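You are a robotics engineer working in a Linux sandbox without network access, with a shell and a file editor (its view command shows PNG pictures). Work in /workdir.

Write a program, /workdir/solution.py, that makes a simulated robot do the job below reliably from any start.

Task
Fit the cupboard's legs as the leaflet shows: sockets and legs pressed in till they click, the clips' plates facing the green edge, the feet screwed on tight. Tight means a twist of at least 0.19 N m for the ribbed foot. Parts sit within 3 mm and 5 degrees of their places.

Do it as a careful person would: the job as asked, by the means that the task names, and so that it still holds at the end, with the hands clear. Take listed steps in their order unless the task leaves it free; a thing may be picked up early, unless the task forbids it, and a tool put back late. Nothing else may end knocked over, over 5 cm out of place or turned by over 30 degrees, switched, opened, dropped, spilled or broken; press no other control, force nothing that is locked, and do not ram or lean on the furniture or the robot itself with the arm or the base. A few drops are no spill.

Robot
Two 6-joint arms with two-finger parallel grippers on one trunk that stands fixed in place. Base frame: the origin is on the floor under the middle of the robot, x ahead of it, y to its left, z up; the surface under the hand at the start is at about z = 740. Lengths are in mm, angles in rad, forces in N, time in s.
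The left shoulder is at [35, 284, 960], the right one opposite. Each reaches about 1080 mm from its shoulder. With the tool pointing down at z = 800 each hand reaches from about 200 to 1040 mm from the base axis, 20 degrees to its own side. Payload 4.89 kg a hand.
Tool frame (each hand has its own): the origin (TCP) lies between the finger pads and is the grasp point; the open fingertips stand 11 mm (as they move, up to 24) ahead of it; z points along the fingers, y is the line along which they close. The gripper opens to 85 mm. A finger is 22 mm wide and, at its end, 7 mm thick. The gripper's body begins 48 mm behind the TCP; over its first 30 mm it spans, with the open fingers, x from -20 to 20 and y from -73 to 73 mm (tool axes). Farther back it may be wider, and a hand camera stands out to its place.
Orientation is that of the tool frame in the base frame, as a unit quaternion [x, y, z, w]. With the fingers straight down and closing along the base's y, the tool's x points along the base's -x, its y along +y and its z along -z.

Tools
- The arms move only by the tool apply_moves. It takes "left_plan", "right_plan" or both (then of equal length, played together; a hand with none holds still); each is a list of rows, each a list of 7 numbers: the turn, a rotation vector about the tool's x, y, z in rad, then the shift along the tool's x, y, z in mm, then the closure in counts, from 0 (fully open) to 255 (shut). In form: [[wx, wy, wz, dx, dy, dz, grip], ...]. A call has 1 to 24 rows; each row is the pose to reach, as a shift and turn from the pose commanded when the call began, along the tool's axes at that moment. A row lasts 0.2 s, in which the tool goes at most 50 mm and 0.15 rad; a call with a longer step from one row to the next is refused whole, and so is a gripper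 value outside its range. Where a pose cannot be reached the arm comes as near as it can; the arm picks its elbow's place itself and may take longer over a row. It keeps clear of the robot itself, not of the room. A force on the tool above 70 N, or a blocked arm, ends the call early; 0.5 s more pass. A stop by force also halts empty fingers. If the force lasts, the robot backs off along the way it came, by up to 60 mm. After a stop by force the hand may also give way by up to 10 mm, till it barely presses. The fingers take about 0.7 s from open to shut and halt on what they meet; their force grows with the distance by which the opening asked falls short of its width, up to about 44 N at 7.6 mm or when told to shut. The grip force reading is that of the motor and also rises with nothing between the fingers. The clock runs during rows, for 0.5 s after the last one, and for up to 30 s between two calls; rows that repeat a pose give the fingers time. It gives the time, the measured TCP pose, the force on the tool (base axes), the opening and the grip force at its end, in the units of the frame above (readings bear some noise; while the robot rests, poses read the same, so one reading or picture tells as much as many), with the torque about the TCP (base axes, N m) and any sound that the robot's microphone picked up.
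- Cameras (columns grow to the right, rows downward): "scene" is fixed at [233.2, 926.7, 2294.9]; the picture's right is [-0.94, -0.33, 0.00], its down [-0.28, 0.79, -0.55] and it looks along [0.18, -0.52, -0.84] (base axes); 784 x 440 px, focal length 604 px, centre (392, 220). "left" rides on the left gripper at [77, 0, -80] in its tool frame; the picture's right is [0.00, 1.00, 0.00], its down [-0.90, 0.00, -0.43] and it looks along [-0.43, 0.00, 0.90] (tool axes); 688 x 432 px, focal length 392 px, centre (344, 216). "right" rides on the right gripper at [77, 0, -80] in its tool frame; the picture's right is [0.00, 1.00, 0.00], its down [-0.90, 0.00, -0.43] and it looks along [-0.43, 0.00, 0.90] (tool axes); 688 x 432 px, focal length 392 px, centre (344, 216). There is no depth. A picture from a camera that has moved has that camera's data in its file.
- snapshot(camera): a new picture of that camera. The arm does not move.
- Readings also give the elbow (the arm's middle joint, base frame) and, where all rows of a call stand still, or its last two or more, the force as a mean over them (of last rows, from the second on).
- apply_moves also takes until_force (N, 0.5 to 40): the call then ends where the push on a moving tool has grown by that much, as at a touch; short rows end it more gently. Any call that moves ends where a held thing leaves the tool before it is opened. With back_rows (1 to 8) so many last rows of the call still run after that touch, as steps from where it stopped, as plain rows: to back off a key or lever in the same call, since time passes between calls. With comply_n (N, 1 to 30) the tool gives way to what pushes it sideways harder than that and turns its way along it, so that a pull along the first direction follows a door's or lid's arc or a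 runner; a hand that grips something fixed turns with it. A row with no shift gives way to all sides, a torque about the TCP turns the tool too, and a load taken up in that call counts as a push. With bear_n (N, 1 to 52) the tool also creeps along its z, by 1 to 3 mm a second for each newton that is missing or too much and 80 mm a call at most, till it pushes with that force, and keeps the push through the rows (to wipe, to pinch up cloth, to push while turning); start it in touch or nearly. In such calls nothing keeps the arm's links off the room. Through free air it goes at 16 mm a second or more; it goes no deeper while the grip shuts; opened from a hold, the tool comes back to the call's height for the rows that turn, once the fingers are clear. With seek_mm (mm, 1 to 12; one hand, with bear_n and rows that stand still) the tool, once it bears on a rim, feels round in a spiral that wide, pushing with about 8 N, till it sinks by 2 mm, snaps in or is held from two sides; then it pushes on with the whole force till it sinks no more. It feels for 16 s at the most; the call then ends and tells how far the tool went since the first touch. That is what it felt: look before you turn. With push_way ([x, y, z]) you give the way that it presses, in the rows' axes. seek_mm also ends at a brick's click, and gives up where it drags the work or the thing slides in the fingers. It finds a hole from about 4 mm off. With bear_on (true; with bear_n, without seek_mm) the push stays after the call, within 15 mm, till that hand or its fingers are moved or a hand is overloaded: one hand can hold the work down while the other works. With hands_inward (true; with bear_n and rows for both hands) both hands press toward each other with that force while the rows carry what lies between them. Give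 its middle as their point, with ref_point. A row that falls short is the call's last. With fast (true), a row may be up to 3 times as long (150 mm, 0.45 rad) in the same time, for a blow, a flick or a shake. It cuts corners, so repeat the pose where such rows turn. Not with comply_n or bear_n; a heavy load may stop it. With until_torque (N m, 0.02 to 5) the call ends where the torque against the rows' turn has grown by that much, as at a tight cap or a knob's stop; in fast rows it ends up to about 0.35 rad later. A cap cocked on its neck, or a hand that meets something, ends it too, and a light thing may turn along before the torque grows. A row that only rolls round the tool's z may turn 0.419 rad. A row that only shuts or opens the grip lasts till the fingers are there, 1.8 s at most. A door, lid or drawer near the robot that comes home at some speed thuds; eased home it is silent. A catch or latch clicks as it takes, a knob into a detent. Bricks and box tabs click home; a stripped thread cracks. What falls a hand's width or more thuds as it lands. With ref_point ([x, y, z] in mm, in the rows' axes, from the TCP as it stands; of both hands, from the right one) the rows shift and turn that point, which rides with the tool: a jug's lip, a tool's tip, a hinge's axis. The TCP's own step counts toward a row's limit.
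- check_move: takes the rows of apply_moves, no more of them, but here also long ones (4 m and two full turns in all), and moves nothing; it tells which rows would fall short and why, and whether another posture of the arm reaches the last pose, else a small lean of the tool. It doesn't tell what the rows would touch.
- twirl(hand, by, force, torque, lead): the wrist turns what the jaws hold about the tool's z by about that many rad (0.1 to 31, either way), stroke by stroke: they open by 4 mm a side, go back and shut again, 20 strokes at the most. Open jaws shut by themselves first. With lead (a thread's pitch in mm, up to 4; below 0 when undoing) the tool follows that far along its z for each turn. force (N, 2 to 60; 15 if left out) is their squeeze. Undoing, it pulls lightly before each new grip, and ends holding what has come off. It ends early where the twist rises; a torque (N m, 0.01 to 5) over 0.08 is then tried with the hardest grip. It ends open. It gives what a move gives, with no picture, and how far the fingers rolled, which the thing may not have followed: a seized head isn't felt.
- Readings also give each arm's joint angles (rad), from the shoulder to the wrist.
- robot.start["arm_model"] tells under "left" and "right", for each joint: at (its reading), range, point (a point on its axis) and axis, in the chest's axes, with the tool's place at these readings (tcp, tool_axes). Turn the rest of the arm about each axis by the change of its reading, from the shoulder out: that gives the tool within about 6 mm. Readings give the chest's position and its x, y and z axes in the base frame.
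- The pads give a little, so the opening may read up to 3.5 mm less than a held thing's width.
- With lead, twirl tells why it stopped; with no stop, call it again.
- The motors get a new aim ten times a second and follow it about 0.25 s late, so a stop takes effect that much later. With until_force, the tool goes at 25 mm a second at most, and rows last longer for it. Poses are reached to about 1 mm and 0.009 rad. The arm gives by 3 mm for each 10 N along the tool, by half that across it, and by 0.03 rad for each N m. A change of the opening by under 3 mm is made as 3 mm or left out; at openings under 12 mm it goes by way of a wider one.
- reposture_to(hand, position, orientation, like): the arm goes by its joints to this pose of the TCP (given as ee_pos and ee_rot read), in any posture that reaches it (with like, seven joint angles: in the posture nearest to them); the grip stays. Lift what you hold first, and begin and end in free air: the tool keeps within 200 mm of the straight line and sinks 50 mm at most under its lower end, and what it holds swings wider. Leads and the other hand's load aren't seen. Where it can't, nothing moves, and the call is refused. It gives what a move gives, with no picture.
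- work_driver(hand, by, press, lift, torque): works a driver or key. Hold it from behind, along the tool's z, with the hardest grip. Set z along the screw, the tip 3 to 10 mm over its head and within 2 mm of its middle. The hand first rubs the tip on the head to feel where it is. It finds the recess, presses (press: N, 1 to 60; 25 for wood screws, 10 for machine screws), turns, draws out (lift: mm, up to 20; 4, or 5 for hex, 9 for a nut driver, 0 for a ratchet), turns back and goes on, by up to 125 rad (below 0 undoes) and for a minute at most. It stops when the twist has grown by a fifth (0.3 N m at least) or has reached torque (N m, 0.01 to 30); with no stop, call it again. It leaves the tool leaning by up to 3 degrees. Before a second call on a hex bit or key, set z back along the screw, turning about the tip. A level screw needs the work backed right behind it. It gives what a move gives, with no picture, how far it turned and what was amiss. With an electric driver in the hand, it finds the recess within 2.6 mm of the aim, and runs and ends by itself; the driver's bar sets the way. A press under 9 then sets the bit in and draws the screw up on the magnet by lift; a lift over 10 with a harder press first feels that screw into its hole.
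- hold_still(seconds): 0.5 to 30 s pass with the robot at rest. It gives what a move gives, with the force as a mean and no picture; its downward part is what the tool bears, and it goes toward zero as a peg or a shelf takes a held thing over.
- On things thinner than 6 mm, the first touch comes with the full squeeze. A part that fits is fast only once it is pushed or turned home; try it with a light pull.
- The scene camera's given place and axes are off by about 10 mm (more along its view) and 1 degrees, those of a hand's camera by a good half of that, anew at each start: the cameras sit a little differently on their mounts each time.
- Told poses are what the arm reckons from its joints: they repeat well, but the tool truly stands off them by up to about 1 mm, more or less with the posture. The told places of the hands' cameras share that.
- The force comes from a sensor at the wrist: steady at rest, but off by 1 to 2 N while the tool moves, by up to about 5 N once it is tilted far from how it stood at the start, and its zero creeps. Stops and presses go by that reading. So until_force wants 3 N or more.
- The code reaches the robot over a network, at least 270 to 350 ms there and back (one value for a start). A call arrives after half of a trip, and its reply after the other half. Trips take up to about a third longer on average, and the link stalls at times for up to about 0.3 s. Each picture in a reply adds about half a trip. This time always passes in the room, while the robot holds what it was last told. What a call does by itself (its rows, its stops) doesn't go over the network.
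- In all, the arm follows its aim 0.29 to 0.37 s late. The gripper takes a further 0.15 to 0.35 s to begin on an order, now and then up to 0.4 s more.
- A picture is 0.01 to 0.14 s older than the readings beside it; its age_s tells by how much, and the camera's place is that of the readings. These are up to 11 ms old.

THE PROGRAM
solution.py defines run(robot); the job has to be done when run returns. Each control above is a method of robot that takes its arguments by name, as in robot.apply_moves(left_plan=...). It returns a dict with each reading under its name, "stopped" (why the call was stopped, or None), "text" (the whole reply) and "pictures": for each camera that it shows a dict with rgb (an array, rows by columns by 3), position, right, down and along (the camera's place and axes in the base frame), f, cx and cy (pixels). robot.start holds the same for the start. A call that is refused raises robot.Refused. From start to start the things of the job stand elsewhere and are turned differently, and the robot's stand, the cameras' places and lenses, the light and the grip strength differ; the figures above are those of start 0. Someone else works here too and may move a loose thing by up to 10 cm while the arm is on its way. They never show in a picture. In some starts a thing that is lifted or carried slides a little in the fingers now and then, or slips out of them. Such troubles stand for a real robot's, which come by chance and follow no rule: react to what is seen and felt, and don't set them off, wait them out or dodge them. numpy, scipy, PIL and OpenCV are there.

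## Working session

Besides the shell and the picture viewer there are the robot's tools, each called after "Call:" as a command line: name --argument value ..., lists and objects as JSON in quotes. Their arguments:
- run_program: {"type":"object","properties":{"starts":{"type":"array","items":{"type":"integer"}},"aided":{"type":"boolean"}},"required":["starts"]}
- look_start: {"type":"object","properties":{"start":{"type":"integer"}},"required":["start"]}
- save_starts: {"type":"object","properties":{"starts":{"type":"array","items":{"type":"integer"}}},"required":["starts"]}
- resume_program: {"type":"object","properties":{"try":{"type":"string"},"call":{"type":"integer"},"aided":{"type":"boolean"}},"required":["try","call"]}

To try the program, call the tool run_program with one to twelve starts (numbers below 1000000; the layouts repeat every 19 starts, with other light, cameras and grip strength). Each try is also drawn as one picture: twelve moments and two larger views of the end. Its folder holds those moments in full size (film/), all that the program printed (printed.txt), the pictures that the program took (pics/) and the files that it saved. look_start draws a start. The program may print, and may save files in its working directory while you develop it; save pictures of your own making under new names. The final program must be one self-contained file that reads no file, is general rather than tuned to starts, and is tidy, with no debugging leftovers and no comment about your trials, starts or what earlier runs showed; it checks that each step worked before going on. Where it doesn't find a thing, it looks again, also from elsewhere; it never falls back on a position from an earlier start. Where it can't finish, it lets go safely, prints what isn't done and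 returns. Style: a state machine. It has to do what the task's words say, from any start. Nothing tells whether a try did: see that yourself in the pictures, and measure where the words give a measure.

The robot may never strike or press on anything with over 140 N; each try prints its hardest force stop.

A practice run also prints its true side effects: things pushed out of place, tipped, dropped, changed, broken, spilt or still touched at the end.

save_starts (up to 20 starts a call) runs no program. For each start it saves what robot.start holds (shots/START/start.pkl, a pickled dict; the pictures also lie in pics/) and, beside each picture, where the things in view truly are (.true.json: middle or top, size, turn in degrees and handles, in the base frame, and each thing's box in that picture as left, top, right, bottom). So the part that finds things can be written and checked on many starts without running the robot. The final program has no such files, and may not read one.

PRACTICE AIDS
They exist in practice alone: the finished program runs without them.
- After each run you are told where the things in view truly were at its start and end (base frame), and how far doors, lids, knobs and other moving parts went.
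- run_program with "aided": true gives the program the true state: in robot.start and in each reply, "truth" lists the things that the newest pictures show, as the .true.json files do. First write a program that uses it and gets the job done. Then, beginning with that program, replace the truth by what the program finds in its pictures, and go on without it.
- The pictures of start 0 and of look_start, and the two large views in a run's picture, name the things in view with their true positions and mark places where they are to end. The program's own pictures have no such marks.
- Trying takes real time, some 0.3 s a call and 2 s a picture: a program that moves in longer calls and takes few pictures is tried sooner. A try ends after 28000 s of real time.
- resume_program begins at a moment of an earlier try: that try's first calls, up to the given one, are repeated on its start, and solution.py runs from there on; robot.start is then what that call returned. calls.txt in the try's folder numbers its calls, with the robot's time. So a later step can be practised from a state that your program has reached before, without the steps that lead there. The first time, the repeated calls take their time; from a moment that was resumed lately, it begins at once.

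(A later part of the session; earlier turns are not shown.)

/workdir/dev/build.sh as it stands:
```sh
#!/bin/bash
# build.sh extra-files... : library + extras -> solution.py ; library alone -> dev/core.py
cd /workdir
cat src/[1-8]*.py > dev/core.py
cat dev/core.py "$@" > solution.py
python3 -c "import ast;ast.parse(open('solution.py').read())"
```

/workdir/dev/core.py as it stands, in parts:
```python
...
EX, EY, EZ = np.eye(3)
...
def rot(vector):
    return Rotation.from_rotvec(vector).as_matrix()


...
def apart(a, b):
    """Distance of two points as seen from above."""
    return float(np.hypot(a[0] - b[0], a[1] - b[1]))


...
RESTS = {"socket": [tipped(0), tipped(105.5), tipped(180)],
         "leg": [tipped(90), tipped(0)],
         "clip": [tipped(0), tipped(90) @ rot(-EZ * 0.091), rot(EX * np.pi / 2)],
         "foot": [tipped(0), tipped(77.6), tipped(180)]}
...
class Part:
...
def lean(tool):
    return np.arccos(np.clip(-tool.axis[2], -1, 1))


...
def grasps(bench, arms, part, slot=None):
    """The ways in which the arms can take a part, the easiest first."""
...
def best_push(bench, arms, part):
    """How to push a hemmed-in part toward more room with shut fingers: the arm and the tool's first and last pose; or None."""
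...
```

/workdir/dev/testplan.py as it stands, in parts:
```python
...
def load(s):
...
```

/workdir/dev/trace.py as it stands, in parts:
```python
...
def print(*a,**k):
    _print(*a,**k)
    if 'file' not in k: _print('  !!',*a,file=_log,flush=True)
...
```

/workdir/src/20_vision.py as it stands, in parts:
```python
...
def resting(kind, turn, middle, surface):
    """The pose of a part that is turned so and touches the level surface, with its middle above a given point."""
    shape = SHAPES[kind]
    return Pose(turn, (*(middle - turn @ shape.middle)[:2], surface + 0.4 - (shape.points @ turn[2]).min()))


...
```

```bash
cd /workdir; cat src/50_plan.py
```

```text
# ------------------------------------------------------------------------------------ planning

PITCHES = (0, 0.25, -0.25, 0.5, -0.5, 0.7, -0.7, 0.785, -0.785, 0.9, -0.9)
CIRCLE = np.radians(np.arange(0, 360, 15))
SPREADS = (20.0, 9.0)   # how much wider than a part the fingers open to take it, with room and without
RELEASE = 14.0          # and to let it go
MOST_ASKEW = 0.3        # slope of the fingers' closing line
STOPOVER_HOVER = 45.0
PUSH, PUSH_HOVER = 30.0, 65.0


@dataclass
class Grasp:
    arm: Arm
    part: Part
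    tool: Pose
    width: float
    opening: float
    rise: float         # from how far above and behind its place the tool comes in
    back: float
    cost: float = 0.0

    @property
    def held(self):
        """The part's pose in the tool's frame; a round part is reckoned from the fingers' closing line."""
        held = self.tool.inv() @ self.part.pose
        if self.part.kind in ("leg", "foot"):
            held = held @ Pose(rot(EZ * wrap(heading(held.R[1]) - np.pi / 2, np.pi)))
        return held

    def standoff(self, share=1.0):
        """Where the tool starts to feel its way to the part."""
        return self.tool.raised(share * self.rise) @ Pose(p=-share * self.back * EZ)


@dataclass
class Goal:
    """Where a part is to go: a slot, with the part's pose on the board, or a place to put it down."""
    slot: Slot
    pose: Pose
    cost: float


def lean(tool):
    return np.arccos(np.clip(-tool.axis[2], -1, 1))


def manageable(tool):
    """Whether a part can be set down with the tool at this attitude."""
    return lean(tool) < 1.0 and abs(tool.R[2, 1]) < MOST_ASKEW


def finger_places(part, board):
    """The tool poses, each as deep as it can be, that have the part between the fingers; with the widths."""
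    depths = (11, 9, 7, 5, 3)
    for grip in RECIPES[part.kind].grips[:None if part.fallen else 1]:
        pinch = part.pose(grip.pinch)
        closing = [y for spin in spins(grip.turns) if abs((y := part.pose.R @ spin.R[:, 1])[2]) < MOST_ASKEW]
        upright = [np.stack([x, y, np.cross(x, y)], 1) for y in closing for x in [unit(np.cross(EZ, y))]]
        tools = [Pose(axes @ rot(EY * pitch), pinch) @ Pose(p=EZ * (depth - fingertip(grip.width)))
                 for axes in upright for pitch in PITCHES for depth in depths]
        if not tools:
            continue
        balls = placed(np.vstack([hand_balls(grip.width + spread) for spread in (5, 12, SPREADS[0])]) + (0, 0, 1, 0), tools)
        above = (balls[..., 2] - balls[..., 3]).min(1) - surface_under(pinch, board)
        free = ((distance_to(part.shape, part.pose, balls) > 1.2) & (above > 3)).reshape(-1, len(depths))
        for k in np.flatnonzero(free.any(1)):
            yield tools[k * len(depths) + free[k].argmax()], grip.width


def grasps(bench, arms, part, slot=None):
    """The ways in which the arms can take a part, the easiest first."""
    options = list(finger_places(part, bench.board))
    space, found = bench.space(without=slot or part), []
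    for arm, width, spread in itertools.product(arms, {width for _, width in options}, SPREADS):
        opening = width + spread
        ways = [Grasp(arm, part, tool, width, opening, *((10, 85) if slot else (45, 40))) for tool, w in options if w == width]
        cost = space.cost(arm, [way.tool for way in ways], (width, opening)) + 1.5 * (spread < SPREADS[0])
        cost += space.cost(arm, [way.standoff() for way in ways], (opening,), least=12)
        cost += space.cost(arm, [way.standoff(0.5) for way in ways], (opening,)) / 2
        for way, awkward in zip(ways, cost):
            camera_low = max(0, -way.tool.R[2, 0])
            plate_hidden = part.kind == "clip" and not part.fallen and way.tool.axis @ part.pose.R[:, 1] > -0.3
            askew = abs(way.tool.R[2, 1]) > 0.1
            failed = sum(apart(tool.p, way.tool.p) < 20 and np.trace(tool.R.T @ way.tool.R) > 2.8 for tool in bench.failed_grasps)
            way.cost = awkward + 2 * lean(way.tool) ** 2 + 1.5 * (camera_low ** 2 + plate_hidden + askew + failed)
        found += [way for way in ways if np.isfinite(way.cost)]
    return sorted(found, key=lambda way: way.cost)


def placing_cost(space, arm, tools, width, hover):
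    """How awkward it is to bring a part down to each of these tool poses and let it go."""
    cost = np.array([2 * lean(tool) ** 2 if manageable(tool) else np.inf for tool in tools])
    for height, openings in ((0, (width, width + RELEASE)), (hover / 2, (width + RELEASE,)), (hover, (width + RELEASE,))):
        able = np.flatnonzero(np.isfinite(cost))
        if len(able):
            cost[able] += space.cost(arm, [tools[k].raised(height) for k in able], openings) / (3 if height else 1)
    return cost


def best_slot(bench, grasp, held):
    """The easiest slot for the part as it is held, or None."""
    if grasp.part.fallen:
        return None
    recipe, turns = RECIPES[grasp.part.kind], spins(RECIPES[grasp.part.kind].turns)
    goals = [Goal(slot, slot.home @ turn, apart(bench.board(slot.corner), grasp.part.middle) / 400 - bench.board(slot.corner)[0] / 500)
             for slot in bench.due() if not slot.filled for turn in turns]
    tools = [bench.board @ goal.pose @ held.inv() for goal in goals]
    for goal, cost in zip(goals, placing_cost(bench.space(without=grasp.part), grasp.arm, tools, grasp.width, recipe.hover)):
        goal.cost += cost
    return min((goal for goal in goals if np.isfinite(goal.cost)), key=lambda goal: goal.cost, default=None)


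def direct_grasp(bench, arm, part, enough=6):
    """The best grasp by which this arm can take a part straight to a slot, or None."""
    found = []
    for grasp in [] if part.fallen else grasps(bench, [arm], part):
        goal = best_slot(bench, grasp, grasp.held)
        if goal:
            grasp.cost += goal.cost
            found.append(grasp)
            if len(found) == enough:
                break
    return min(found, key=lambda grasp: grasp.cost, default=None)


def free_spots(bench, part):
    """Level places with room around them, the handiest for both arms first."""
    others = [other.middle for other in bench.loose if other is not part] + [bench.board(corner) for corner in CORNERS]
    spots = [bench.board((x, y, 0)) for x, y in grid((0, -45, 45), (0, -55, 55))]
    table = [np.array((x, y, bench.table)) for x, y in grid(np.arange(400, 900, 35), np.arange(-490, 491, 35))]
    spots += [spot for spot in table if bench.inland(spot) > 20 and BOARD.distance(bench.board.inv()(spot)) > 70]
    room = [min(apart(spot, other) for other in others) for spot in spots]
    ranked = sorted(zip(spots, room), key=lambda entry: apart(entry[0], (560, 0)) - 3 * min(entry[1], 130) - bench.inland(entry[0]))
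    return [spot for spot, room in ranked if room > 85 and bench.may_lie_at(spot + 100 * EX)]


def best_stopover(bench, arms, grasp, held):
    """Where to put the held part down so that one of the arms, if any are given, can fit it from there; or None."""
    part = grasp.part
    space, tries = bench.space(without=part), 0
    for spot in free_spots(bench, part)[:40]:
        poses = [resting(part.kind, rot(EZ * yaw) @ part.next_rest, spot, spot[2]) @ twin
                 for yaw in CIRCLE for twin in TWINS[part.kind]]
        costs = placing_cost(space, grasp.arm, [pose @ held.inv() for pose in poses], grasp.width, STOPOVER_HOVER)
        order = [k for k in np.argsort(costs) if np.isfinite(costs[k])]
        for k in order[::3]:
            trial = copy.copy(bench)
            trial.loose = [other for other in bench.loose if other is not part]
            if not arms or part.fallen or any(direct_grasp(trial, arm, Part(part.kind, poses[k]), 1) for arm in arms):
                return Goal(None, poses[k], costs[k])
            tries += 1
            if tries > 12:
                return None
    return None


def stopover_grasp(bench, takers, arms, part):
    """A grasp by which one of the takers can bring a part to a better place or rest, or None."""
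    landings = [Pose(part.next_rest) @ twin for twin in TWINS[part.kind]]
    ways = [way for way in grasps(bench, takers, part) if any(manageable(pose @ way.held.inv()) for pose in landings)]
    return next((way for way in ways[:3] + ways[3::6][:6] if best_stopover(bench, arms, way, way.held)), None)


def best_push(bench, arms, part):
    """How to push a hemmed-in part toward more room with shut fingers: the arm and the tool's first and last pose; or None."""
    space, surface = bench.space(without=part), surface_under(part.middle, bench.board)
    things = [(shape, pose) for shape, pose in space.things if shape is not BOARD or surface == bench.table]
    body = placed(np.c_[part.shape.skin, np.zeros(len(part.shape.skin))], [part.pose])
    pushes = []
    for way in [turn.R[:, 0] for turn in spins(24)]:
        along = body + np.linspace(0, PUSH, 4)[:, None, None] * (*way, 0)
        room = np.min([np.full(4, FAR)] + [distance_to(shape, pose, along) for shape, pose in things], axis=0)
        if room.min() < min(room[0], 3) - 1:
            continue
        gain = room[-1] / 6 + min(bench.inland(part.middle + PUSH * way), 100) / 30
        for turn, pitch, height in itertools.product(np.arange(4) * np.pi / 2, (0, 0.5, -0.5), (6, 14, 23)):
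            tips = [Pose(tool_axes(heading(way) + turn, pitch), (*(part.middle - back * way)[:2], surface + height)) for back in range(20, 81, 4)]
            tools = [tip @ Pose(p=-fingertip(0) * EZ) for tip in tips]
            free = distance_to(part.shape, part.pose, placed(hand_balls(0), tools)) > 3
            if free[-1] and not free.all():
                start = tools[np.flatnonzero(~free)[-1] + 1]
                pushes.append((start, start.moved((PUSH + 5) * way), height / 15 + 2 * pitch ** 2 - gain))
    if not pushes:
        return None
    starts, ends, cost = zip(*pushes)
    costs = np.array([cost + space.cost(arm, starts, (0,)) / 2 + space.cost(arm, ends, (0,)) / 2
                      + space.cost(arm, [start.raised(PUSH_HOVER) for start in starts], (0,), least=12) for arm in arms])
    side, k = np.unravel_index(costs.argmin(), costs.shape)
    return (arms[side], starts[k], ends[k]) if np.isfinite(costs.min()) else None


def best_viewpoint(space, arm, target, distance, yaws, pitches, taken, load=None):
    """A route to a pose that looks at the target, if possible from a side not yet taken; or None."""
    poses = [arm.viewpoint(target, distance * scale, yaw, pitch) for scale in (1, 0.85, 1.2) for yaw in yaws for pitch in pitches]
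    cost = space.cost(arm, poses, (arm.gap,), least=19)
    for k, pose in enumerate(poses):
        camera = pose @ arm.mount
        cost[k] += 0.25 * np.linalg.norm(rotvec(pose.R @ arm.aim.R.T)) + 2 * (1 + camera.axis[2])
        cost[k] += 4 * abs(np.linalg.norm(camera.p - target) / distance - 1)
        cost[k] += sum(np.exp(-np.linalg.norm(camera.p - place) / 70) for place in taken) * 4
    for k in np.argsort(cost)[:12]:
        route = space.route(arm, poses[k], load) if np.isfinite(cost[k]) else None
        if route:
            return route
    return None


def upright_tool(space, arm, point, opening, height):
    """The easiest upright tool pose at a point, with the wrist mid-way in its roll and room above; or None."""
    poses = [Pose(tool_axes(yaw), point) for yaw in CIRCLE]
    cost = space.cost(arm, poses, (opening,)) + space.cost(arm, [pose.raised(height) for pose in poses], (opening,))
    cost += arm.posture(poses)[1] ** 2
    return poses[cost.argmin()] if np.isfinite(cost.min()) else None
```

```bash
cd /workdir; cat src/60_machine.py
```

```text
# --------------------------------------------------------------------------- the state machine

class State(Enum):
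    CALIBRATE = auto()      # learn the cameras' mounts and find the board and the leaflet
    SURVEY = auto()         # look the table over for loose parts
    CHOOSE = auto()         # pick the next part, arm and grasp
    APPROACH = auto()       # go near the part and measure it again
    PUSH = auto()           # free a part that lies too close to something
    GRASP = auto()
    CARRY = auto()          # bring the part over its slot, or over a place to put it down
    AIM = auto()            # measure the part in the hand against the slot
    INSERT = auto()
    PUT_DOWN = auto()
    CHECK = auto()          # see how the part sits and what it still needs
    PRESS = auto()
    SET_CLIP = auto()       # turn a clip on its leg and push it down
    SCREW = auto()
    TIGHTEN = auto()
    SEARCH = auto()         # look around the place where a part went missing
    FIND_BOARD = auto()
    RECOVER = auto()
    INSPECT = auto()        # look at the finished work once more
    FINISH = auto()


SURVEY_SPOTS = ((600, 60), (560, 400), (880, 380), (880, 60))
CALIBRATION_VIEWS = ((330, 0, 0.15), (300, 1.2, -0.3), (300, -1.3, 0.15), (300, -2.3, -0.45))
RETRY_OFFSETS = (0, 2.0, -2.0, 0)   # along the camera's view, which is the least certain direction
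STIFFNESS = 1.9             # of the arm, in N per mm
THREAD_PITCH = 3.0
TIGHT = 0.27                # N m; well over the 0.19 asked for, and short of the thread's hard stop
HARDEST_PRESS = 56.0
TOLERANCE = 2.5             # mm, of the 3 allowed
MOST_EFFORTS = 10           # on one slot
MOST_SETBACKS = 40
MOST_SURVEYS = 4


class Fitter:
    """Each state is a method that does one step, checks it and names the next state."""

    def __init__(self, robot):
        self.arms = [Arm(robot, side) for side in ("left", "right")]
        self.arm = self.arms[1]
        self.bench = Bench()
        self.way = self.held = self.goal = self.slot = self.seen = None
        self.last_place = None
        self.viewpoints = []
        self.setbacks = self.surveys = self.pushes = self.misses = 0
        self.inspected = False

    def run(self):
        state = State.CALIBRATE
        while state is not State.FINISH and self.setbacks < MOST_SETBACKS:
            try:
                state = getattr(self, state.name.lower())()
            except Setback as setback:
                print(f"{state.name.lower()}: {setback}")
                self.setbacks += 1
                state = State.RECOVER
        self.finish()

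    # ---- moving and looking

    @property
    def load(self):
        return None if self.held is None else self.held(self.way.part.shape.points)

    def go(self, goal, opening=None):
        """Take a free way to the goal, if need be by way of an upright pose in the open."""
        arm, space = self.arm, self.bench.space()
        route = space.route(arm, goal, self.load)
        if route is None and (detour := space.route(arm, arm.hub, self.load)):
            arm.follow(detour)
            route = space.route(arm, goal, self.load)
        if route is None:
            raise Setback(f"no free way for the {arm.side} arm")
        arm.follow(route, opening)

    def use(self, arm):
        """Work with this arm; the other one goes to its rest."""
        if arm is not self.arm:
            self.go(self.arm.rest_pose)
            self.arm = arm
        if arm.level:
            self.bench.board = flat(*self.bench.board.p[:2], arm.level, self.bench.board.yaw)

    def look_at(self, target, distance, yaws=CIRCLE[::2], pitches=(0.3, 0, -0.25, -0.45)):
        """A picture of the target from a fresh side, or None if the arm can't get there."""
        if self.held is None:
            self.arm.set_fingers(OPEN)
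        route = best_viewpoint(self.bench.space(), self.arm, np.asarray(target, float), distance,
                               yaws, pitches, self.viewpoints, self.load)
        if route is None:
            return None
        self.arm.follow(route)
        view = self.arm.look()
        self.viewpoints.append(view.camera.p)
        return view

    def overview(self):
        """Pictures of this arm's half of the table."""
        yaws = CIRCLE[::2] if self.surveys else (0,)
        views = [self.look_at((x, self.arm.sign * y, TABLE_Z), 480, yaws, (0, -0.25)) for x, y in SURVEY_SPOTS]
        return [view for view in views if view]

    def look_closely(self, arm, wanted):
        """Measure a loose part afresh from near by."""
        bench, self.last_place = self.bench, wanted.middle
        self.use(arm)
        for _ in range(2):
            view = self.look_at(wanted.middle, 240, pitches=(0, -0.25, -0.45))
            seen = [part for part in (bench.observe(view, wanted.kind) if view else [])
                    if part.kind == wanted.kind and apart(part.middle, wanted.middle) < 130]
            if seen:
                part = min(seen, key=lambda part: apart(part.middle, wanted.middle))
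                bench.loose = [other for other in bench.loose if apart(other.middle, part.middle) > 33] + [part]
                return part
        bench.loose = [part for part in bench.loose if part is not wanted]
        raise Setback(f"a {wanted.kind} is not where it was")

    def holds_part(self):
        return self.held is not None and abs(self.arm.gap - self.way.width) < 5

    def let_go(self, height):
        self.arm.set_fingers(self.way.width + RELEASE)
        self.held = None
        self.arm.lift(height)

    def measure_held(self, view):
        """Find out how the part sits in the fingers; gives how far that differs from what was thought."""
        if not self.holds_part():
            raise Setback(f"the {self.way.part.kind} has left the fingers")
        fit = fit_held(view, self.way.part.kind, self.held)
        if fit.score < 0.35:
            raise Setback(f"the {self.way.part.kind} is not seen in the fingers")
        before, self.held = self.load, view.tool.inv() @ fit.pose
        return np.linalg.norm(self.load - before, axis=1).max()

    # ---- states that find things

    def calibrate(self):
        bench = self.bench
        for arm in self.arms:
            if arm.level:
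                continue
            self.use(arm)
            views = self.overview()
            board = bench.board or find_board(views, TABLE_Z + BOARD_THICKNESS)
            if board is None:
                self.surveys += 1
                raise Setback("the board is not in sight")
            bench.leaflet = bench.leaflet or find_leaflet(views, board)
            views += filter(None, [self.look_at(board.p, distance, [arm.sign * (yaw + 0.3 * np.sin(self.surveys))], [pitch])
                                   for distance, yaw, pitch in CALIBRATION_VIEWS])
            result = calibrate_camera(views, board)
            if result is None:
                self.surveys += 1
                raise Setback("the board's holes don't add up")
            arm.mount, bench.board = result
            arm.level = bench.board.p[2]
            bench.leaflet = find_leaflet(views, bench.board) or bench.leaflet
            for view in views:
                bench.observe(view)
        bench.mark_footprint()
        return State.CHOOSE

    def survey(self):
        kind = self.bench.due()[0].kind
        self.surveys += 1
        if self.surveys > MOST_SURVEYS:
            print(f"no {kind} can be found or taken")
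            return State.FINISH
        for arm in sorted(self.arms, key=lambda arm: arm is not self.arm):
            self.use(arm)
            for view in self.overview():
                self.bench.observe(view, kind if self.surveys > 1 else None)
        return State.CHOOSE

    def search(self):
        bench, kind = self.bench, self.bench.due()[0].kind
        for distance in (300, 400, 300, 400):
            view = self.look_at((*self.last_place[:2], bench.table), distance)
            if view:
                bench.observe(view, kind)
            if sum(part.kind == kind for part in bench.loose) >= sum(not slot.filled for slot in bench.due()):
                break
        return State.CHOOSE

    def find_board(self):
        bench = self.bench
        views = list(filter(None, [self.look_at(bench.board.p, 450) for _ in range(2)]))
        board = find_board(views, bench.board.p[2])
        if board is None:
            raise Setback("the board is not in sight")
        bench.board = board
        if not all([bench.track_board(view, corner) for view in views for corner in CORNERS]):
            raise Setback("the board can't be measured")
        return State.CARRY if self.held else State.CHOOSE

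    # ---- states that fetch a part

    def choose(self):
        bench = self.bench
        due = bench.due()
        if not due:
            return State.FINISH if self.inspected else State.INSPECT
        self.slot = next((slot for slot in due if slot.filled), None)
        if self.slot:
            return State.CHECK
        parts = [part for part in bench.loose if part.kind == due[0].kind]
        ways = [way for part in parts for arm in self.arms if (way := direct_grasp(bench, arm, part))]
        self.way = min(ways, key=lambda way: way.cost + 0.7 * (way.arm is not self.arm) - way.part.score, default=None)
        for part in parts:
            if part.fallen or self.way is None:
                self.way = stopover_grasp(bench, self.arms, self.arms, part) or self.way
        if self.way:
            return State.APPROACH
        return State.PUSH if parts and self.pushes <= 2 * self.surveys + 1 else State.SURVEY

    def approach(self):
        bench, arm = self.bench, self.way.arm
        part = self.look_closely(arm, self.way.part)
        self.way = direct_grasp(bench, arm, part) or stopover_grasp(bench, [arm], self.arms, part)
        self.setbacks += self.way is None
        return State.GRASP if self.way else State.CHOOSE

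    def push(self):
        bench = self.bench
        self.pushes += 1
        part = max((part for part in bench.loose if part.kind == bench.due()[0].kind), key=lambda part: part.score)
        plan = best_push(bench, self.arms, part)
        part = self.look_closely(plan[0] if plan else self.arms[int(part.middle[1] < 0)], part)
        plan = best_push(bench, [self.arm], part)
        if plan is None:
            return State.CHOOSE
        arm, start, end = plan
        self.go(start.raised(PUSH_HOVER), 0)
        arm.set_fingers(0)
        if not arm.feel(start, 6):
            arm.feel(end, 10)
            arm.draw_back(arm.aim.moved(4 * unit(start.p - end.p)))
        arm.lift(PUSH_HOVER)
        bench.loose.remove(part)
        return State.SEARCH

    def grasp(self):
        arm, way = self.arm, self.way
        self.bench.failed_grasps.append(way.tool)
        self.go(way.standoff(), way.opening)
        if arm.feel(way.tool, 8):
            arm.draw_back(way.standoff())
            raise Setback(f"the fingers met something beside the {way.part.kind}")
        arm.set_fingers(0)
        if abs(arm.gap - way.width) > 3.5:
            arm.set_fingers(way.opening)
            arm.draw_back(way.standoff())
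            raise Setback(f"the fingers did not close on the {way.part.kind}")
        self.bench.failed_grasps.pop()
        self.bench.loose.remove(way.part)
        self.held, self.misses = way.held, 0
        arm.shift(way.tool.raised(30))
        return State.CARRY

    def carry(self):
        bench, way = self.bench, self.way
        if not self.holds_part():
            raise Setback(f"the {way.part.kind} has left the fingers")
        self.goal = best_slot(bench, way, self.held) if self.misses < len(RETRY_OFFSETS) else None
        if self.goal:
            self.go((bench.board @ self.goal.pose @ self.held.inv()).raised(RECIPES[way.part.kind].hover))
            return State.AIM
        self.goal = best_stopover(bench, self.arms, way, self.held) or best_stopover(bench, [], way, self.held)
        if self.goal is None:
            self.goal = Goal(None, way.part.pose, 0)
        self.go((self.goal.pose @ self.held.inv()).raised(STOPOVER_HOVER))
        return State.PUT_DOWN

    def put_down(self):
        goal = self.goal
        self.arm.feel((goal.pose @ self.held.inv()).raised(-8), 4)
        self.let_go(60)
        self.bench.loose.append(Part(self.way.part.kind, goal.pose, 2.0))
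        self.setbacks += 1
        return State.CHOOSE

    # ---- states that fit a part

    def aim(self):
        bench, part = self.bench, self.way.part
        view = self.arm.look()
        was = bench.board(self.goal.slot.corner)
        slid = self.measure_held(view)
        if not bench.track_board(view, self.goal.slot.corner, [(part.shape, view.tool @ self.held)]):
            return State.FIND_BOARD
        return State.CARRY if slid > 6 or apart(was, bench.board(self.goal.slot.corner)) > 6 else State.INSERT

    def insert(self):
        arm, self.slot = self.arm, self.goal.slot
        recipe = RECIPES[self.slot.kind]
        home = self.bench.board @ self.goal.pose @ self.held.inv()
        home = home.moved(unit(np.cross(home.R[:, 1], EZ)) * RETRY_OFFSETS[self.misses])
        arm.shift(home.raised(recipe.entry + 8))
        arm.clicked = False
        arm.feel(home.raised(-3 - recipe.push / STIFFNESS), recipe.push)
        height = arm.pose.p[2] - home.p[2]
        if not self.holds_part():
            raise Setback(f"the {self.slot.kind} has left the fingers")
        if height > recipe.caught:
            print(f"the {self.slot.kind} stopped {height:.0f} mm short of its place")
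            self.misses += 1
            arm.lift(recipe.hover - height)
            return State.CARRY
        self.slot.filled, self.slot.fast = True, arm.clicked and self.slot.kind != "foot"
        self.let_go(max(recipe.hover, 60))
        self.viewpoints = []
        return State.CHECK

    def work_pose(self, arm):
        """The upright tool pose from which the slot's part is pressed or turned, or None."""
        slot = self.slot
        height, opening = {"socket": (27.7, 30), "leg": (110, 0), "foot": (29, 56)}[slot.kind]
        point = self.bench.board(slot.home(EZ * (height + fingertip(opening))))
        return upright_tool(self.bench.space(without=slot), arm, point, opening, RECIPES[slot.kind].loose + 25)

    def check(self):
        bench, slot = self.bench, self.slot
        shape, place = SHAPES[slot.kind], bench.board(slot.home.p)
        self.last_place = place
        yaws = CIRCLE[::2]
        if slot.kind == "clip":
            yaws = bench.board.yaw + np.pi / 2 + np.linspace(-1, 1, 7)
        elif not slot.fast:
            able = [arm for arm in self.arms if self.work_pose(arm)]
            if not able:
                raise Setback(f"no arm can get over the {slot.kind}")
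            self.use(self.arm if self.arm in able else able[0])
        for _ in range(3):
            view = self.look_at(place + EZ * shape.middle[2], 230, yaws, (0.3, 0, -0.15))
            if view is None:
                self.use(self.arms[self.arm is self.arms[0]])
                continue
            if not bench.track_board(view, slot.corner):
                return State.FIND_BOARD
            self.seen = bench.measure_slot(view, slot)
            if self.seen:
                break
        else:
            slot.empty()
            raise Setback(f"the {slot.kind} is not in its place")
        return self.judge(slot)

    def judge(self, slot):
        """The next state for a part that was just seen in its slot."""
        offset, height = np.linalg.norm(self.seen.p[:2]), self.seen.p[2]
        high = height > TOLERANCE
        slot.efforts += 1
        if slot.efforts > MOST_EFFORTS:
            print(f"a {slot.kind} does not go home")
            return State.FINISH
        if slot.kind == "socket" and (height > RECIPES["socket"].caught or high and slot.efforts > 3):
            slot.empty()
            raise Setback("the socket stands beside its holes")
        if slot.kind in ("socket", "leg") and (high or not slot.fast):
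            return State.PRESS
        if slot.kind == "clip" and (height > 2 * TOLERANCE or abs(self.seen.yaw) > np.radians(3 if slot.efforts < 4 else 4)):
            return State.SET_CLIP
        if slot.kind == "foot" and (high or not slot.fast):
            return State.SCREW if high else State.TIGHTEN
        if max(offset, abs(height)) > TOLERANCE:
            return State.CHECK
        slot.done, self.viewpoints, self.surveys, self.pushes = True, [], 0, 0
        return State.CHOOSE

    def press(self):
        arm, slot = self.arm, self.slot
        home = self.work_pose(arm)
        self.go(home.raised(RECIPES[slot.kind].loose + 22))
        arm.set_fingers(30 if slot.kind == "socket" else 0)
        arm.clicked, unloaded = False, arm.force[2]
        if not arm.feel(home.raised(-6), 5):
            raise Setback(f"the fingers did not meet the {slot.kind}")
        touch, push = arm.aim, 0
        for _ in range(16):
            stopped = arm.play([arm.aim.raised(-5 if push < 35 else -3)] * 3)
            push = arm.force[2] - unloaded
            if stopped or arm.clicked or push > HARDEST_PRESS:
                break
        slot.fast |= arm.clicked or push > HARDEST_PRESS
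        arm.draw_back(touch.raised(30))
        return State.CHECK

    def set_clip(self):
        bench, slot = self.bench, self.slot
        home = bench.board @ slot.home
        way = next(iter(grasps(bench, self.arms, Part("clip", home @ self.seen), slot)), None)
        if way is None:
            raise Setback("the clip can't be reached")
        self.use(way.arm)
        arm = self.arm
        bench.failed_grasps.append(way.tool)    # so that a second effort goes another way
        self.go(way.standoff(), way.opening)
        if arm.feel(way.tool, 8):
            arm.draw_back(way.standoff())
            raise Setback("the fingers met something beside the clip")
        arm.set_fingers(0)
        left = self.seen.yaw - np.clip(self.seen.yaw, -0.5, 0.5)
        arm.feel(home @ Pose(rot(EZ * left)) @ way.held.inv(), 15)
        arm.set_fingers(way.opening)
        way.tool = arm.aim
        arm.draw_back(way.standoff())
        return State.CHECK

    def around_foot(self):
        """Bring the open fingers around the foot's flange; gives that pose."""
        tool = self.work_pose(self.arm).raised(self.seen.p[2])
        self.arm.set_fingers(72)
        self.go(tool.raised(25))
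        if self.arm.feel(tool, 8):
            raise Setback("the fingers met something beside the foot")
        return tool

    def screw(self):
        tool = self.around_foot()
        for _ in range(3):
            if self.arm.twirl(12, THREAD_PITCH):
                break
        self.arm.roll_to(tool.raised(25))
        return State.CHECK

    def tighten(self):
        arm = self.arm
        self.around_foot()
        untwisted = arm.twist
        arm.set_fingers(0)
        for _ in range(30):
            twist = arm.twist - untwisted
            if twist > TIGHT:
                self.slot.fast = True
                break
            arm.play([arm.aim @ Pose(rot(EZ * (0.12 if twist < TIGHT - 0.1 else 0.05)))] * 3)
        arm.set_fingers(72)
        arm.lift(30)
        return State.CHECK

    # ---- states that put things right and end the job

    def recover(self):
        arm = self.arm
        if not all(arm.level for arm in self.arms):
            return State.CALIBRATE
        if self.holds_part():
            self.misses += 2
            arm.lift(30 if arm.aim.p[2] < self.bench.table + 250 else 0)
            return State.CARRY
        if self.held:
            self.last_place, self.held = (arm.pose @ self.held).p, None
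            for slot in self.bench.due():
                slot.filled |= apart(self.last_place, self.bench.board(slot.corner)) < 20   # it may have dropped in
        arm.set_fingers(max(arm.gap, 50))
        arm.lift(60)
        return State.SEARCH if self.bench.due() and self.last_place is not None else State.CHOOSE

    def inspect(self):
        self.inspected = True
        for slot in self.bench.slots:
            if slot.kind == "clip":
                slot.done, slot.efforts = False, 0
        return State.CHOOSE

    def finish(self):
        try:
            if self.holds_part():
                self.arm.feel(self.arm.aim.raised(-80), 4)
                self.let_go(60)
            self.go(self.arm.rest_pose)
        except Setback as setback:
            print(f"finish: {setback}")
        left = [slot.kind for slot in self.bench.slots if not slot.done]
        print("not done: " + ", ".join(left) if left else "all parts are fitted")


def run(robot):
    Fitter(robot).run()
```

```bash
cd /workdir; cat dev/trace.py dev/sabotage.py dev/testplan.py dev/ed.py
```

```text
# ---- development tracing
import pickle, time
np.set_printoptions(precision=1,suppress=True,linewidth=200)
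_log=open('trace.txt','w'); _pics=[]
def T(*a): print(*a,file=_log,flush=True)
def _p(p): return f'{p.p} yaw {np.degrees(p.yaw):.1f} ax {p.axis*100}'
_print=print
def print(*a,**k):
    _print(*a,**k)
    if 'file' not in k: _print('  !!',*a,file=_log,flush=True)
_F=[None]; _state=['']
def _wrap(name):
    f=getattr(Fitter,name)
    def g(self):
        _F[0]=self; _state[0]=name; t=time.process_time(); T(f'[{self.arm.reading["time_s"]:.0f}s #{_n[0]}] {name.upper()} {self.arm.side}')
        r=f(self)
        if name=='choose' and r is State.APPROACH: w=self.way; T('    ',w.part.kind,'tilt %.0f'%np.degrees(tilt(w.part.pose.R)),w.part.middle,w.arm.side,'lean %.0f open %.0f cost %.1f'%(np.degrees(lean(w.tool)),w.opening,w.cost),'cpu %.1f'%(time.process_time()-t))
        if name in('calibrate','survey','search'): T('    ',[(p.kind,round(np.degrees(tilt(p.pose.R))),p.middle.round()[:2].tolist(),round(p.score,2)) for p in self.bench.loose], _p(self.bench.board), self.bench.leaflet and _p(self.bench.leaflet))
        return r
    setattr(Fitter,name,g)
for _s in State: _wrap(_s.name.lower())
_n=[0]; _call=Arm.call
def call(self,control,**a):
    r=_call(self,control,**a); _n[0]+=1
    h=[l for l in r['text'].split('\n') if l.startswith(('heard','stopped','fingers rolled')) or 'reach' in l]
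    st=_F[0]
    if h or 'until_force' in a or abs(self.force).max()>6 or _state[0]=='tighten' and abs(self.twist)>.12: T('      ',control,self.pose.p,'F',self.force,'tw',self.twist,'gap',self.gap,[x[:90] for x in h if 'changed by as much' not in x])
    return r
Arm.call=call
def look(self):
    r=self.robot.snapshot(camera=self.side); _n[0]+=1
    view=View(r['pictures'][self.side],told_camera(r['pictures'][self.side])@self.told_mount.inv(),self.mount,self.gap)
    miss=self.aim.inv()@view.tool
    self.aim=self.aim@Pose(rot(0.5*rotvec(miss.R)),0.5*miss.p)
    b=_F[0].bench; view.n=len(_pics)
    _pics.append(dict(pic={k:(cv2.imencode('.png',v,[cv2.IMWRITE_PNG_COMPRESSION,1])[1] if k=='rgb' else v) for k,v in r['pictures'][self.side].items()},tool=(view.tool.R,view.tool.p),mount=(self.mount.R,self.mount.p),gap=self.gap,truth=r.get('truth'),side=self.side,
        board=b.board and (b.board.R,b.board.p),held=_F[0].held and (_F[0].held.R,_F[0].held.p),slots=[(s.filled,s.fast,s.done) for s in b.slots]))
    T('       look',view.n,'miss',miss.p); _last[0]=r.get('truth')
    return view
_last=[None]
Arm.look=look
def _truth(c):
    if not _last[0]: return ''
    t=min(_last[0],key=lambda t:np.linalg.norm(np.array(t['centre'])-c)); return f" | truth {t['name']} {t['centre']} yaw {t['yaw']} tilt {t['tilt']}"
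_fh=fit_held; _fp=fit_part; _slid=[0]
def fit_part(*a,**k): _slid[0]=_fp(*a,**k); return _slid[0]
def fit_held(view,kind,held):
    f=_fh(view,kind,held); kind+=''; d=(view.tool@held).inv()@f.pose; c=f.pose(SHAPES[kind].middle)
    T('       held',kind,'shift',view.tool.R.T@(c-(view.tool@held)(SHAPES[kind].middle)),'turn',np.degrees(rotvec(d.R)),'score %.2f'%f.score,'SWUNG' if f is _slid[0] else 'firm (%.2f)'%_slid[0].score,c,_truth(c)); return f
_tb=Bench.track_board
def track_board(self,view,corner,blockers=()):
    w=self.board; ok=_tb(self,view,corner,blockers); T('       board',ok,self.board(corner)-w(corner),'%.2f'%np.degrees(self.board.yaw-w.yaw)); return ok
Bench.track_board=track_board
_ms=Bench.measure_slot
def measure_slot(self,view,slot):
    r=_ms(self,view,slot); T('       slot',slot.kind,slot.corner[:2],r and _p(r),_truth(self.board(slot.home(SHAPES[slot.kind].middle)))); return r
Bench.measure_slot=measure_slot
_run=run
def run(robot):
    try: _run(robot)
    finally: pickle.dump(_pics,open('views.pkl','wb'))

# ---- development: let parts slip on purpose
import random
MOST_SETBACKS=250
_drop={'armed':False,'count':{}, 'kinds':('socket','leg','clip','foot'),'per':{'socket':4,'leg':4,'clip':4,'foot':4},'last':False}
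_carry=Fitter.carry; _follow=Arm.follow
def carry(self):
    k=self.way.part.kind; n=_drop['count'].get(k,0)
    if not n and not _drop['count']: random.seed(int(self.bench.board.p[0]*1000))
    _drop['armed']= self.misses==0 and n<_drop['per'][k] and not self.way.part.fallen and random.random()<0.8 and self.goal is not None and not _drop['last'] or (self.misses==0 and n==0)
    _drop['last']=_drop['armed'] and random.random()<0.6
    try: return _carry(self)
    finally: _drop['armed']=False
Fitter.carry=carry
def follow(self,poses,opening=None):
    f=_F[0]
    if not _drop['armed'] or len(poses)<4: return _follow(self,poses,opening)
    _drop['armed']=False; k=f.way.part.kind; _drop['count'][k]=_drop['count'].get(k,0)+1
    edge=[abs(BOARD.distance(f.bench.board.inv()((p@f.held)(SHAPES[k].middle))*(1,1,0)+(0,0,-9))-0) for p in poses]
    loc=[f.bench.board.inv()((p@f.held)(SHAPES[k].middle)) for p in poses]
    edge=[abs(max(abs(q[0])-182,abs(q[1]+10)-141)) for q in loc]
    i=int(np.argmin(edge))+1 if random.random()<0.4 else random.randint(2,len(poses))
    _follow(self,poses[:i]); T('   ## DROP',k,loc[i-1],'step',i,len(poses))
    self.play([self.aim]*2,f.way.width+12); self.play([self.aim],0)
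    raise Setback('sabotage')
Arm.follow=follow
def _giveup(self):
    b=self.bench; due=b.due(); T('   ## GIVE UP',[s.kind for s in due]); _print('GIVE UP',due[0].kind)
    for s in due:
        s.done=True
        if not s.filled and s.kind!='clip':
            for o in b.slots:
                if o.corner is s.corner and not o.filled: o.done=True
    self.surveys=0; self.inspected=True
    return State.CHOOSE
_survey=Fitter.survey
def survey(self): return _giveup(self) if self.surveys>=2 else _survey(self)
Fitter.survey=survey
_check=Fitter.check
def check(self):
    r=_check(self)
    if r is State.FINISH: self.slot.done=True; T('   ## GIVE UP slot'); return State.CHOOSE
    return r
Fitter.check=check
_obs=Bench.observe
def observe(self,view,may_lean=None):
    t=time.process_time(); r=_obs(self,view,may_lean)
    if may_lean: T('       saw',[(p.kind,round(np.degrees(tilt(p.pose.R))),p.middle.round().tolist(),round(p.score,2)) for p in r if p.kind==may_lean],'cpu %.0f'%(time.process_time()-t),'| truth',[(t['centre'],t['tilt'],t['foot_top_z'][0]) for t in _last[0] or [] if may_lean in t['name'].split()[-1] and apart(t['centre'],_F[0].last_place)<200])
    return r
Bench.observe=observe
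_print0=_print
def _print(*a,**k):
    if 'file' in k or 'GIVE' in str(a[0]) or 'done' in str(a[0]) or 'fitted' in str(a[0]): _print0(*a,**k)
from data import *
import json,time
class R: pass
def load(s):
    r=R(); r.start=pickle.load(open(f'/workdir/shots/{s}/start.pkl','rb'))
    arms=[Arm(r,x) for x in ('left','right')]
    b=Bench(); T={}
    for c in ['scene','left','right']:
        for t in json.load(open(f'/workdir/shots/{s}/pics/000_{c}.true.json'))['things']: T[t['name']]=t
    t=T['cupboard base']; b.board=flat(*t['centre'][:2],758,np.radians(t['yaw']))@Pose(p=EY*10.5)
    if 'leaflet' in T:
        t=T['leaflet']; b.leaflet=flat(*t['centre'][:2],740,np.radians(t['yaw']))@Pose(LEAFLET_LEAN,(0,-97,0))
    else: b.leaflet=flat(b.board.p[0]+255,b.board.p[1],740,-np.pi/2)@Pose(LEAFLET_LEAN)
    for k,c,y in truth(s):
        b.loose.append(Part(k,resting(k,rot(EZ*y)@RESTS[k][0],c,740),1.7))
    b.mark_footprint()
    return arms,b
if __name__=='__main__':
  for s in map(int,sys.argv[1:]):
    arms,b=load(s); out=[]; t0=time.time(); cur=arms[0]
    while b.due():
        kind=b.due()[0].kind; parts=[p for p in b.loose if p.kind==kind]
        if not parts:
            for x in b.due(): x.filled=x.done=x.fast=True
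            out.append('none'); continue
        G=[g for p in parts for a in arms if (g:=direct_grasp(b,a,p))]
        if G:
            g=min(G,key=lambda g:g.cost+(g.arm is not cur)*.7); goal=best_slot(b,g,g.held); cur=g.arm
            out.append(f'{kind[0]}{g.arm.side[0].upper()}{np.degrees(lean(g.tool)):.0f}/{g.cost:.1f}')
            goal.slot.filled=goal.slot.done=goal.slot.fast=True; b.loose.remove(g.part)
        else:
            p=parts[0]; gs=grasps(b,arms,p); goal=None
            for g in gs[:40:8]:
                goal=best_stopover(b,arms,g,g.held)
                if goal: break
            if goal: out.append(f'STAGE {kind}'); p.pose=goal.pose
            else: out.append(f'FAIL {kind} {p.middle.round()} {len(gs)}'); b.loose.remove(p)
    print(s,'%.0fs'%(time.time()-t0),' '.join(out),flush=True)
def sub(path,a,b):
    path={'g':'src/10_geometry.py','v':'src/20_vision.py','a':'src/30_arm.py','b':'src/40_bench.py','p':'src/50_plan.py','m':'src/60_machine.py','t':'dev/trace.py'}.get(path,path)
    path='/workdir/'+path
    s=open(path).read(); assert s.count(a)==1,(path,s.count(a),a); open(path,'w').write(s.replace(a,b))
```

```bash
cd /workdir; bash dev/build.sh dev/trace.py; cd dev; cat > tpush.py <<'E'
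from testplan import *
arms,b=load(23)
print(b.board.p,np.degrees(b.board.yaw), b.leaflet.p)
for s in b.slots[:4]: s.filled=s.done=s.fast=True
b.loose=[p for p in b.loose if p.kind!='socket']
for name,loc,yaw,kind in (('far edge',(0,130+17.5,0),0,'leg'),('side edge',(182+17.5,0,0),np.pi/2,'leg'),('green edge',(30,-151.6-17.5,0),0,'leg'),('clip',(182+22,0,0),0,'clip'),('foot',(182+29,0,0),0,'foot'),('sock',(-182-29,0,0),0,'socket')):
    c=b.board(loc); p=Part(kind,resting(kind,rot(EZ*(b.board.yaw+yaw))@RESTS[kind][0],c,740),1.7)
    t=copy.copy(b); t.loose=[o for o in b.loose if apart(o.middle,c)>70]+[p]
    t0=time.time(); g=grasps(t,arms,p); r=best_push(t,arms,p)
    print(name,c.round(),len(g),r and (r[0].side,r[1].p.round(),(r[2].p-r[1].p).round(),np.degrees(lean(r[1])).round()),'%.1fs'%(time.time()-t0))
E
python3 tpush.py; cat evalfind.py | head -50
```

```text
[6.91500000e+02 2.33146835e-15 7.58000000e+02] -89.99999999999999 [9.46500000e+02 2.33146835e-15 7.40000000e+02]
far edge [839.   0. 758.] 0 ('left', array([808.,  18., 788.]), array([ 30., -18.,   0.]), np.float64(0.0)) 0.3s
side edge [ 692. -200.  758.] 0 ('right', array([ 674., -168.,  788.]), array([ 18., -30.,   0.]), np.float64(0.0)) 0.5s
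green edge [522. -30. 758.] 0 ('left', array([550., -30., 788.]), array([-35.,   0.,   0.]), np.float64(0.0)) 0.5s
clip [ 692. -204.  758.] 0 ('right', array([ 685., -181.,  788.]), array([  9., -34.,   0.]), np.float64(0.0)) 0.5s
foot [ 692. -211.  758.] 672 ('right', array([ 680., -168.,  788.]), array([  9., -34.,   0.]), np.float64(0.0)) 0.6s
sock [692. 211. 758.] 515 ('left', array([692., 171., 788.]), array([ 0., 35.,  0.]), np.float64(0.0)) 0.7s
"""evalfind.py run [first last]: Finder against the truth on the saved views of a run."""
from views import *
import time
NAMES={'leg socket':'socket','grey leg':'leg','orange plinth clip':'clip','ribbed foot':'foot'}
def bench_of(v,V):
    b=Bench(); b.board=v.board
    for s,(f,fa,d) in zip(b.slots,v.info['slots']): s.filled,s.fast,s.done=f,fa,d
    for w in V:
        for t in w.truth or []:
            if t['name']=='leaflet': b.leaflet=flat(*t['centre'][:2],740,np.radians(t['yaw']))@Pose(LEAFLET_LEAN,(0,-97,0)); return b
    return b
def tile(v,c,parts,txt):
    im=v.rgb.copy()
    for p in parts:
        for u in v.visible_edges(p.shape,p.pose)[1]: im[int(round(u[1])),int(round(u[0]))]=(0,255,0)
    u=v.project(c); k=200/(140*v.pixels_per_mm(c))
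    im=cv2.warpAffine(im,np.array([[k,0,100-k*u[0]],[0,k,100-k*u[1]]]),(200,200))
    for i,t in enumerate(txt.split('|')): cv2.putText(im,t,(2,12+12*i),0,.4,(255,0,0),1)
    return im
if __name__=='__main__':
  tiles=[]; S={k:[] for k in SHAPES}; tt=n=0
  for run in sys.argv[1:]:
    V=load(run)
    final={v.info['side']:v.mount for v in V}; first=next(v.board for v in V if v.board)
    for i,v in enumerate(V):
        if v.held or not v.truth or v.camera.axis[2]>-.7: continue
        v.mount=final[v.info['side']]
        if i<24: v.board=V[24].board
        if run=='020_start22' and i>50 or run=='020_start20' and i>75: break
        b=bench_of(v,V); t=time.process_time(); P=b.observe(v); tt+=time.process_time()-t; n+=1
        T=[t for t in v.truth if t['name'] in NAMES]
        for p in P:
            t=min(T,key=lambda t:apart(t['centre'],p.middle),default=None); d=apart(t['centre'],p.middle) if t else 99
            odd=t and abs(t['tilt']-90*(p.kind=='leg'))>3 and not(p.kind=='clip' and t['tilt']>177)
            if not t or NAMES[t['name']]!=p.kind or d>5 or p.fallen or odd: tiles.append(tile(v,p.middle,[p],f"{run[-2:]}.{i} {p.kind} {np.degrees(tilt(p.pose.R)):.0f}|d{d:.0f} s{p.score:.2f} t{t and t['tilt']}"))
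            else: S[p.kind].append((d,p.score,p.detail))
        for t in T:
            c=np.array(t['centre']); k=NAMES[t['name']]
            if any(apart(c,b.board(s.corner))<15 and s.filled for s in b.slots): continue
            ps=resting(k,rot(EZ*np.radians(t['yaw']))@RESTS[k][0],c,t['foot_top_z'][0])
            if v.camera.inv()(c)[2]>60 and v.visible_edges(SHAPES[k],ps,b.built())[3]>.95 and not any(apart(c,p.middle)<20 for p in P): tiles.append(tile(v,c,[],f"{run[-2:]}.{i} MISS {k} t{t['tilt']}"))
  for k,e in S.items():
    e=np.array(e)
    if len(e): print(k,len(e),'err',np.percentile(e[:,0],[50,95]),'score',np.percentile(e[:,1],[1,5,50]),'close',np.percentile(e[e[:,2]>1.3,1],[0,5,50]) if (e[:,2]>1.3).any() else '')
  print(len(tiles),'odd; time/view %.2f'%(tt/n))
  if tiles: sheet(tiles[:48],8,f'/workdir/tmp/m{sys.argv[1][-2:]}.png')
```

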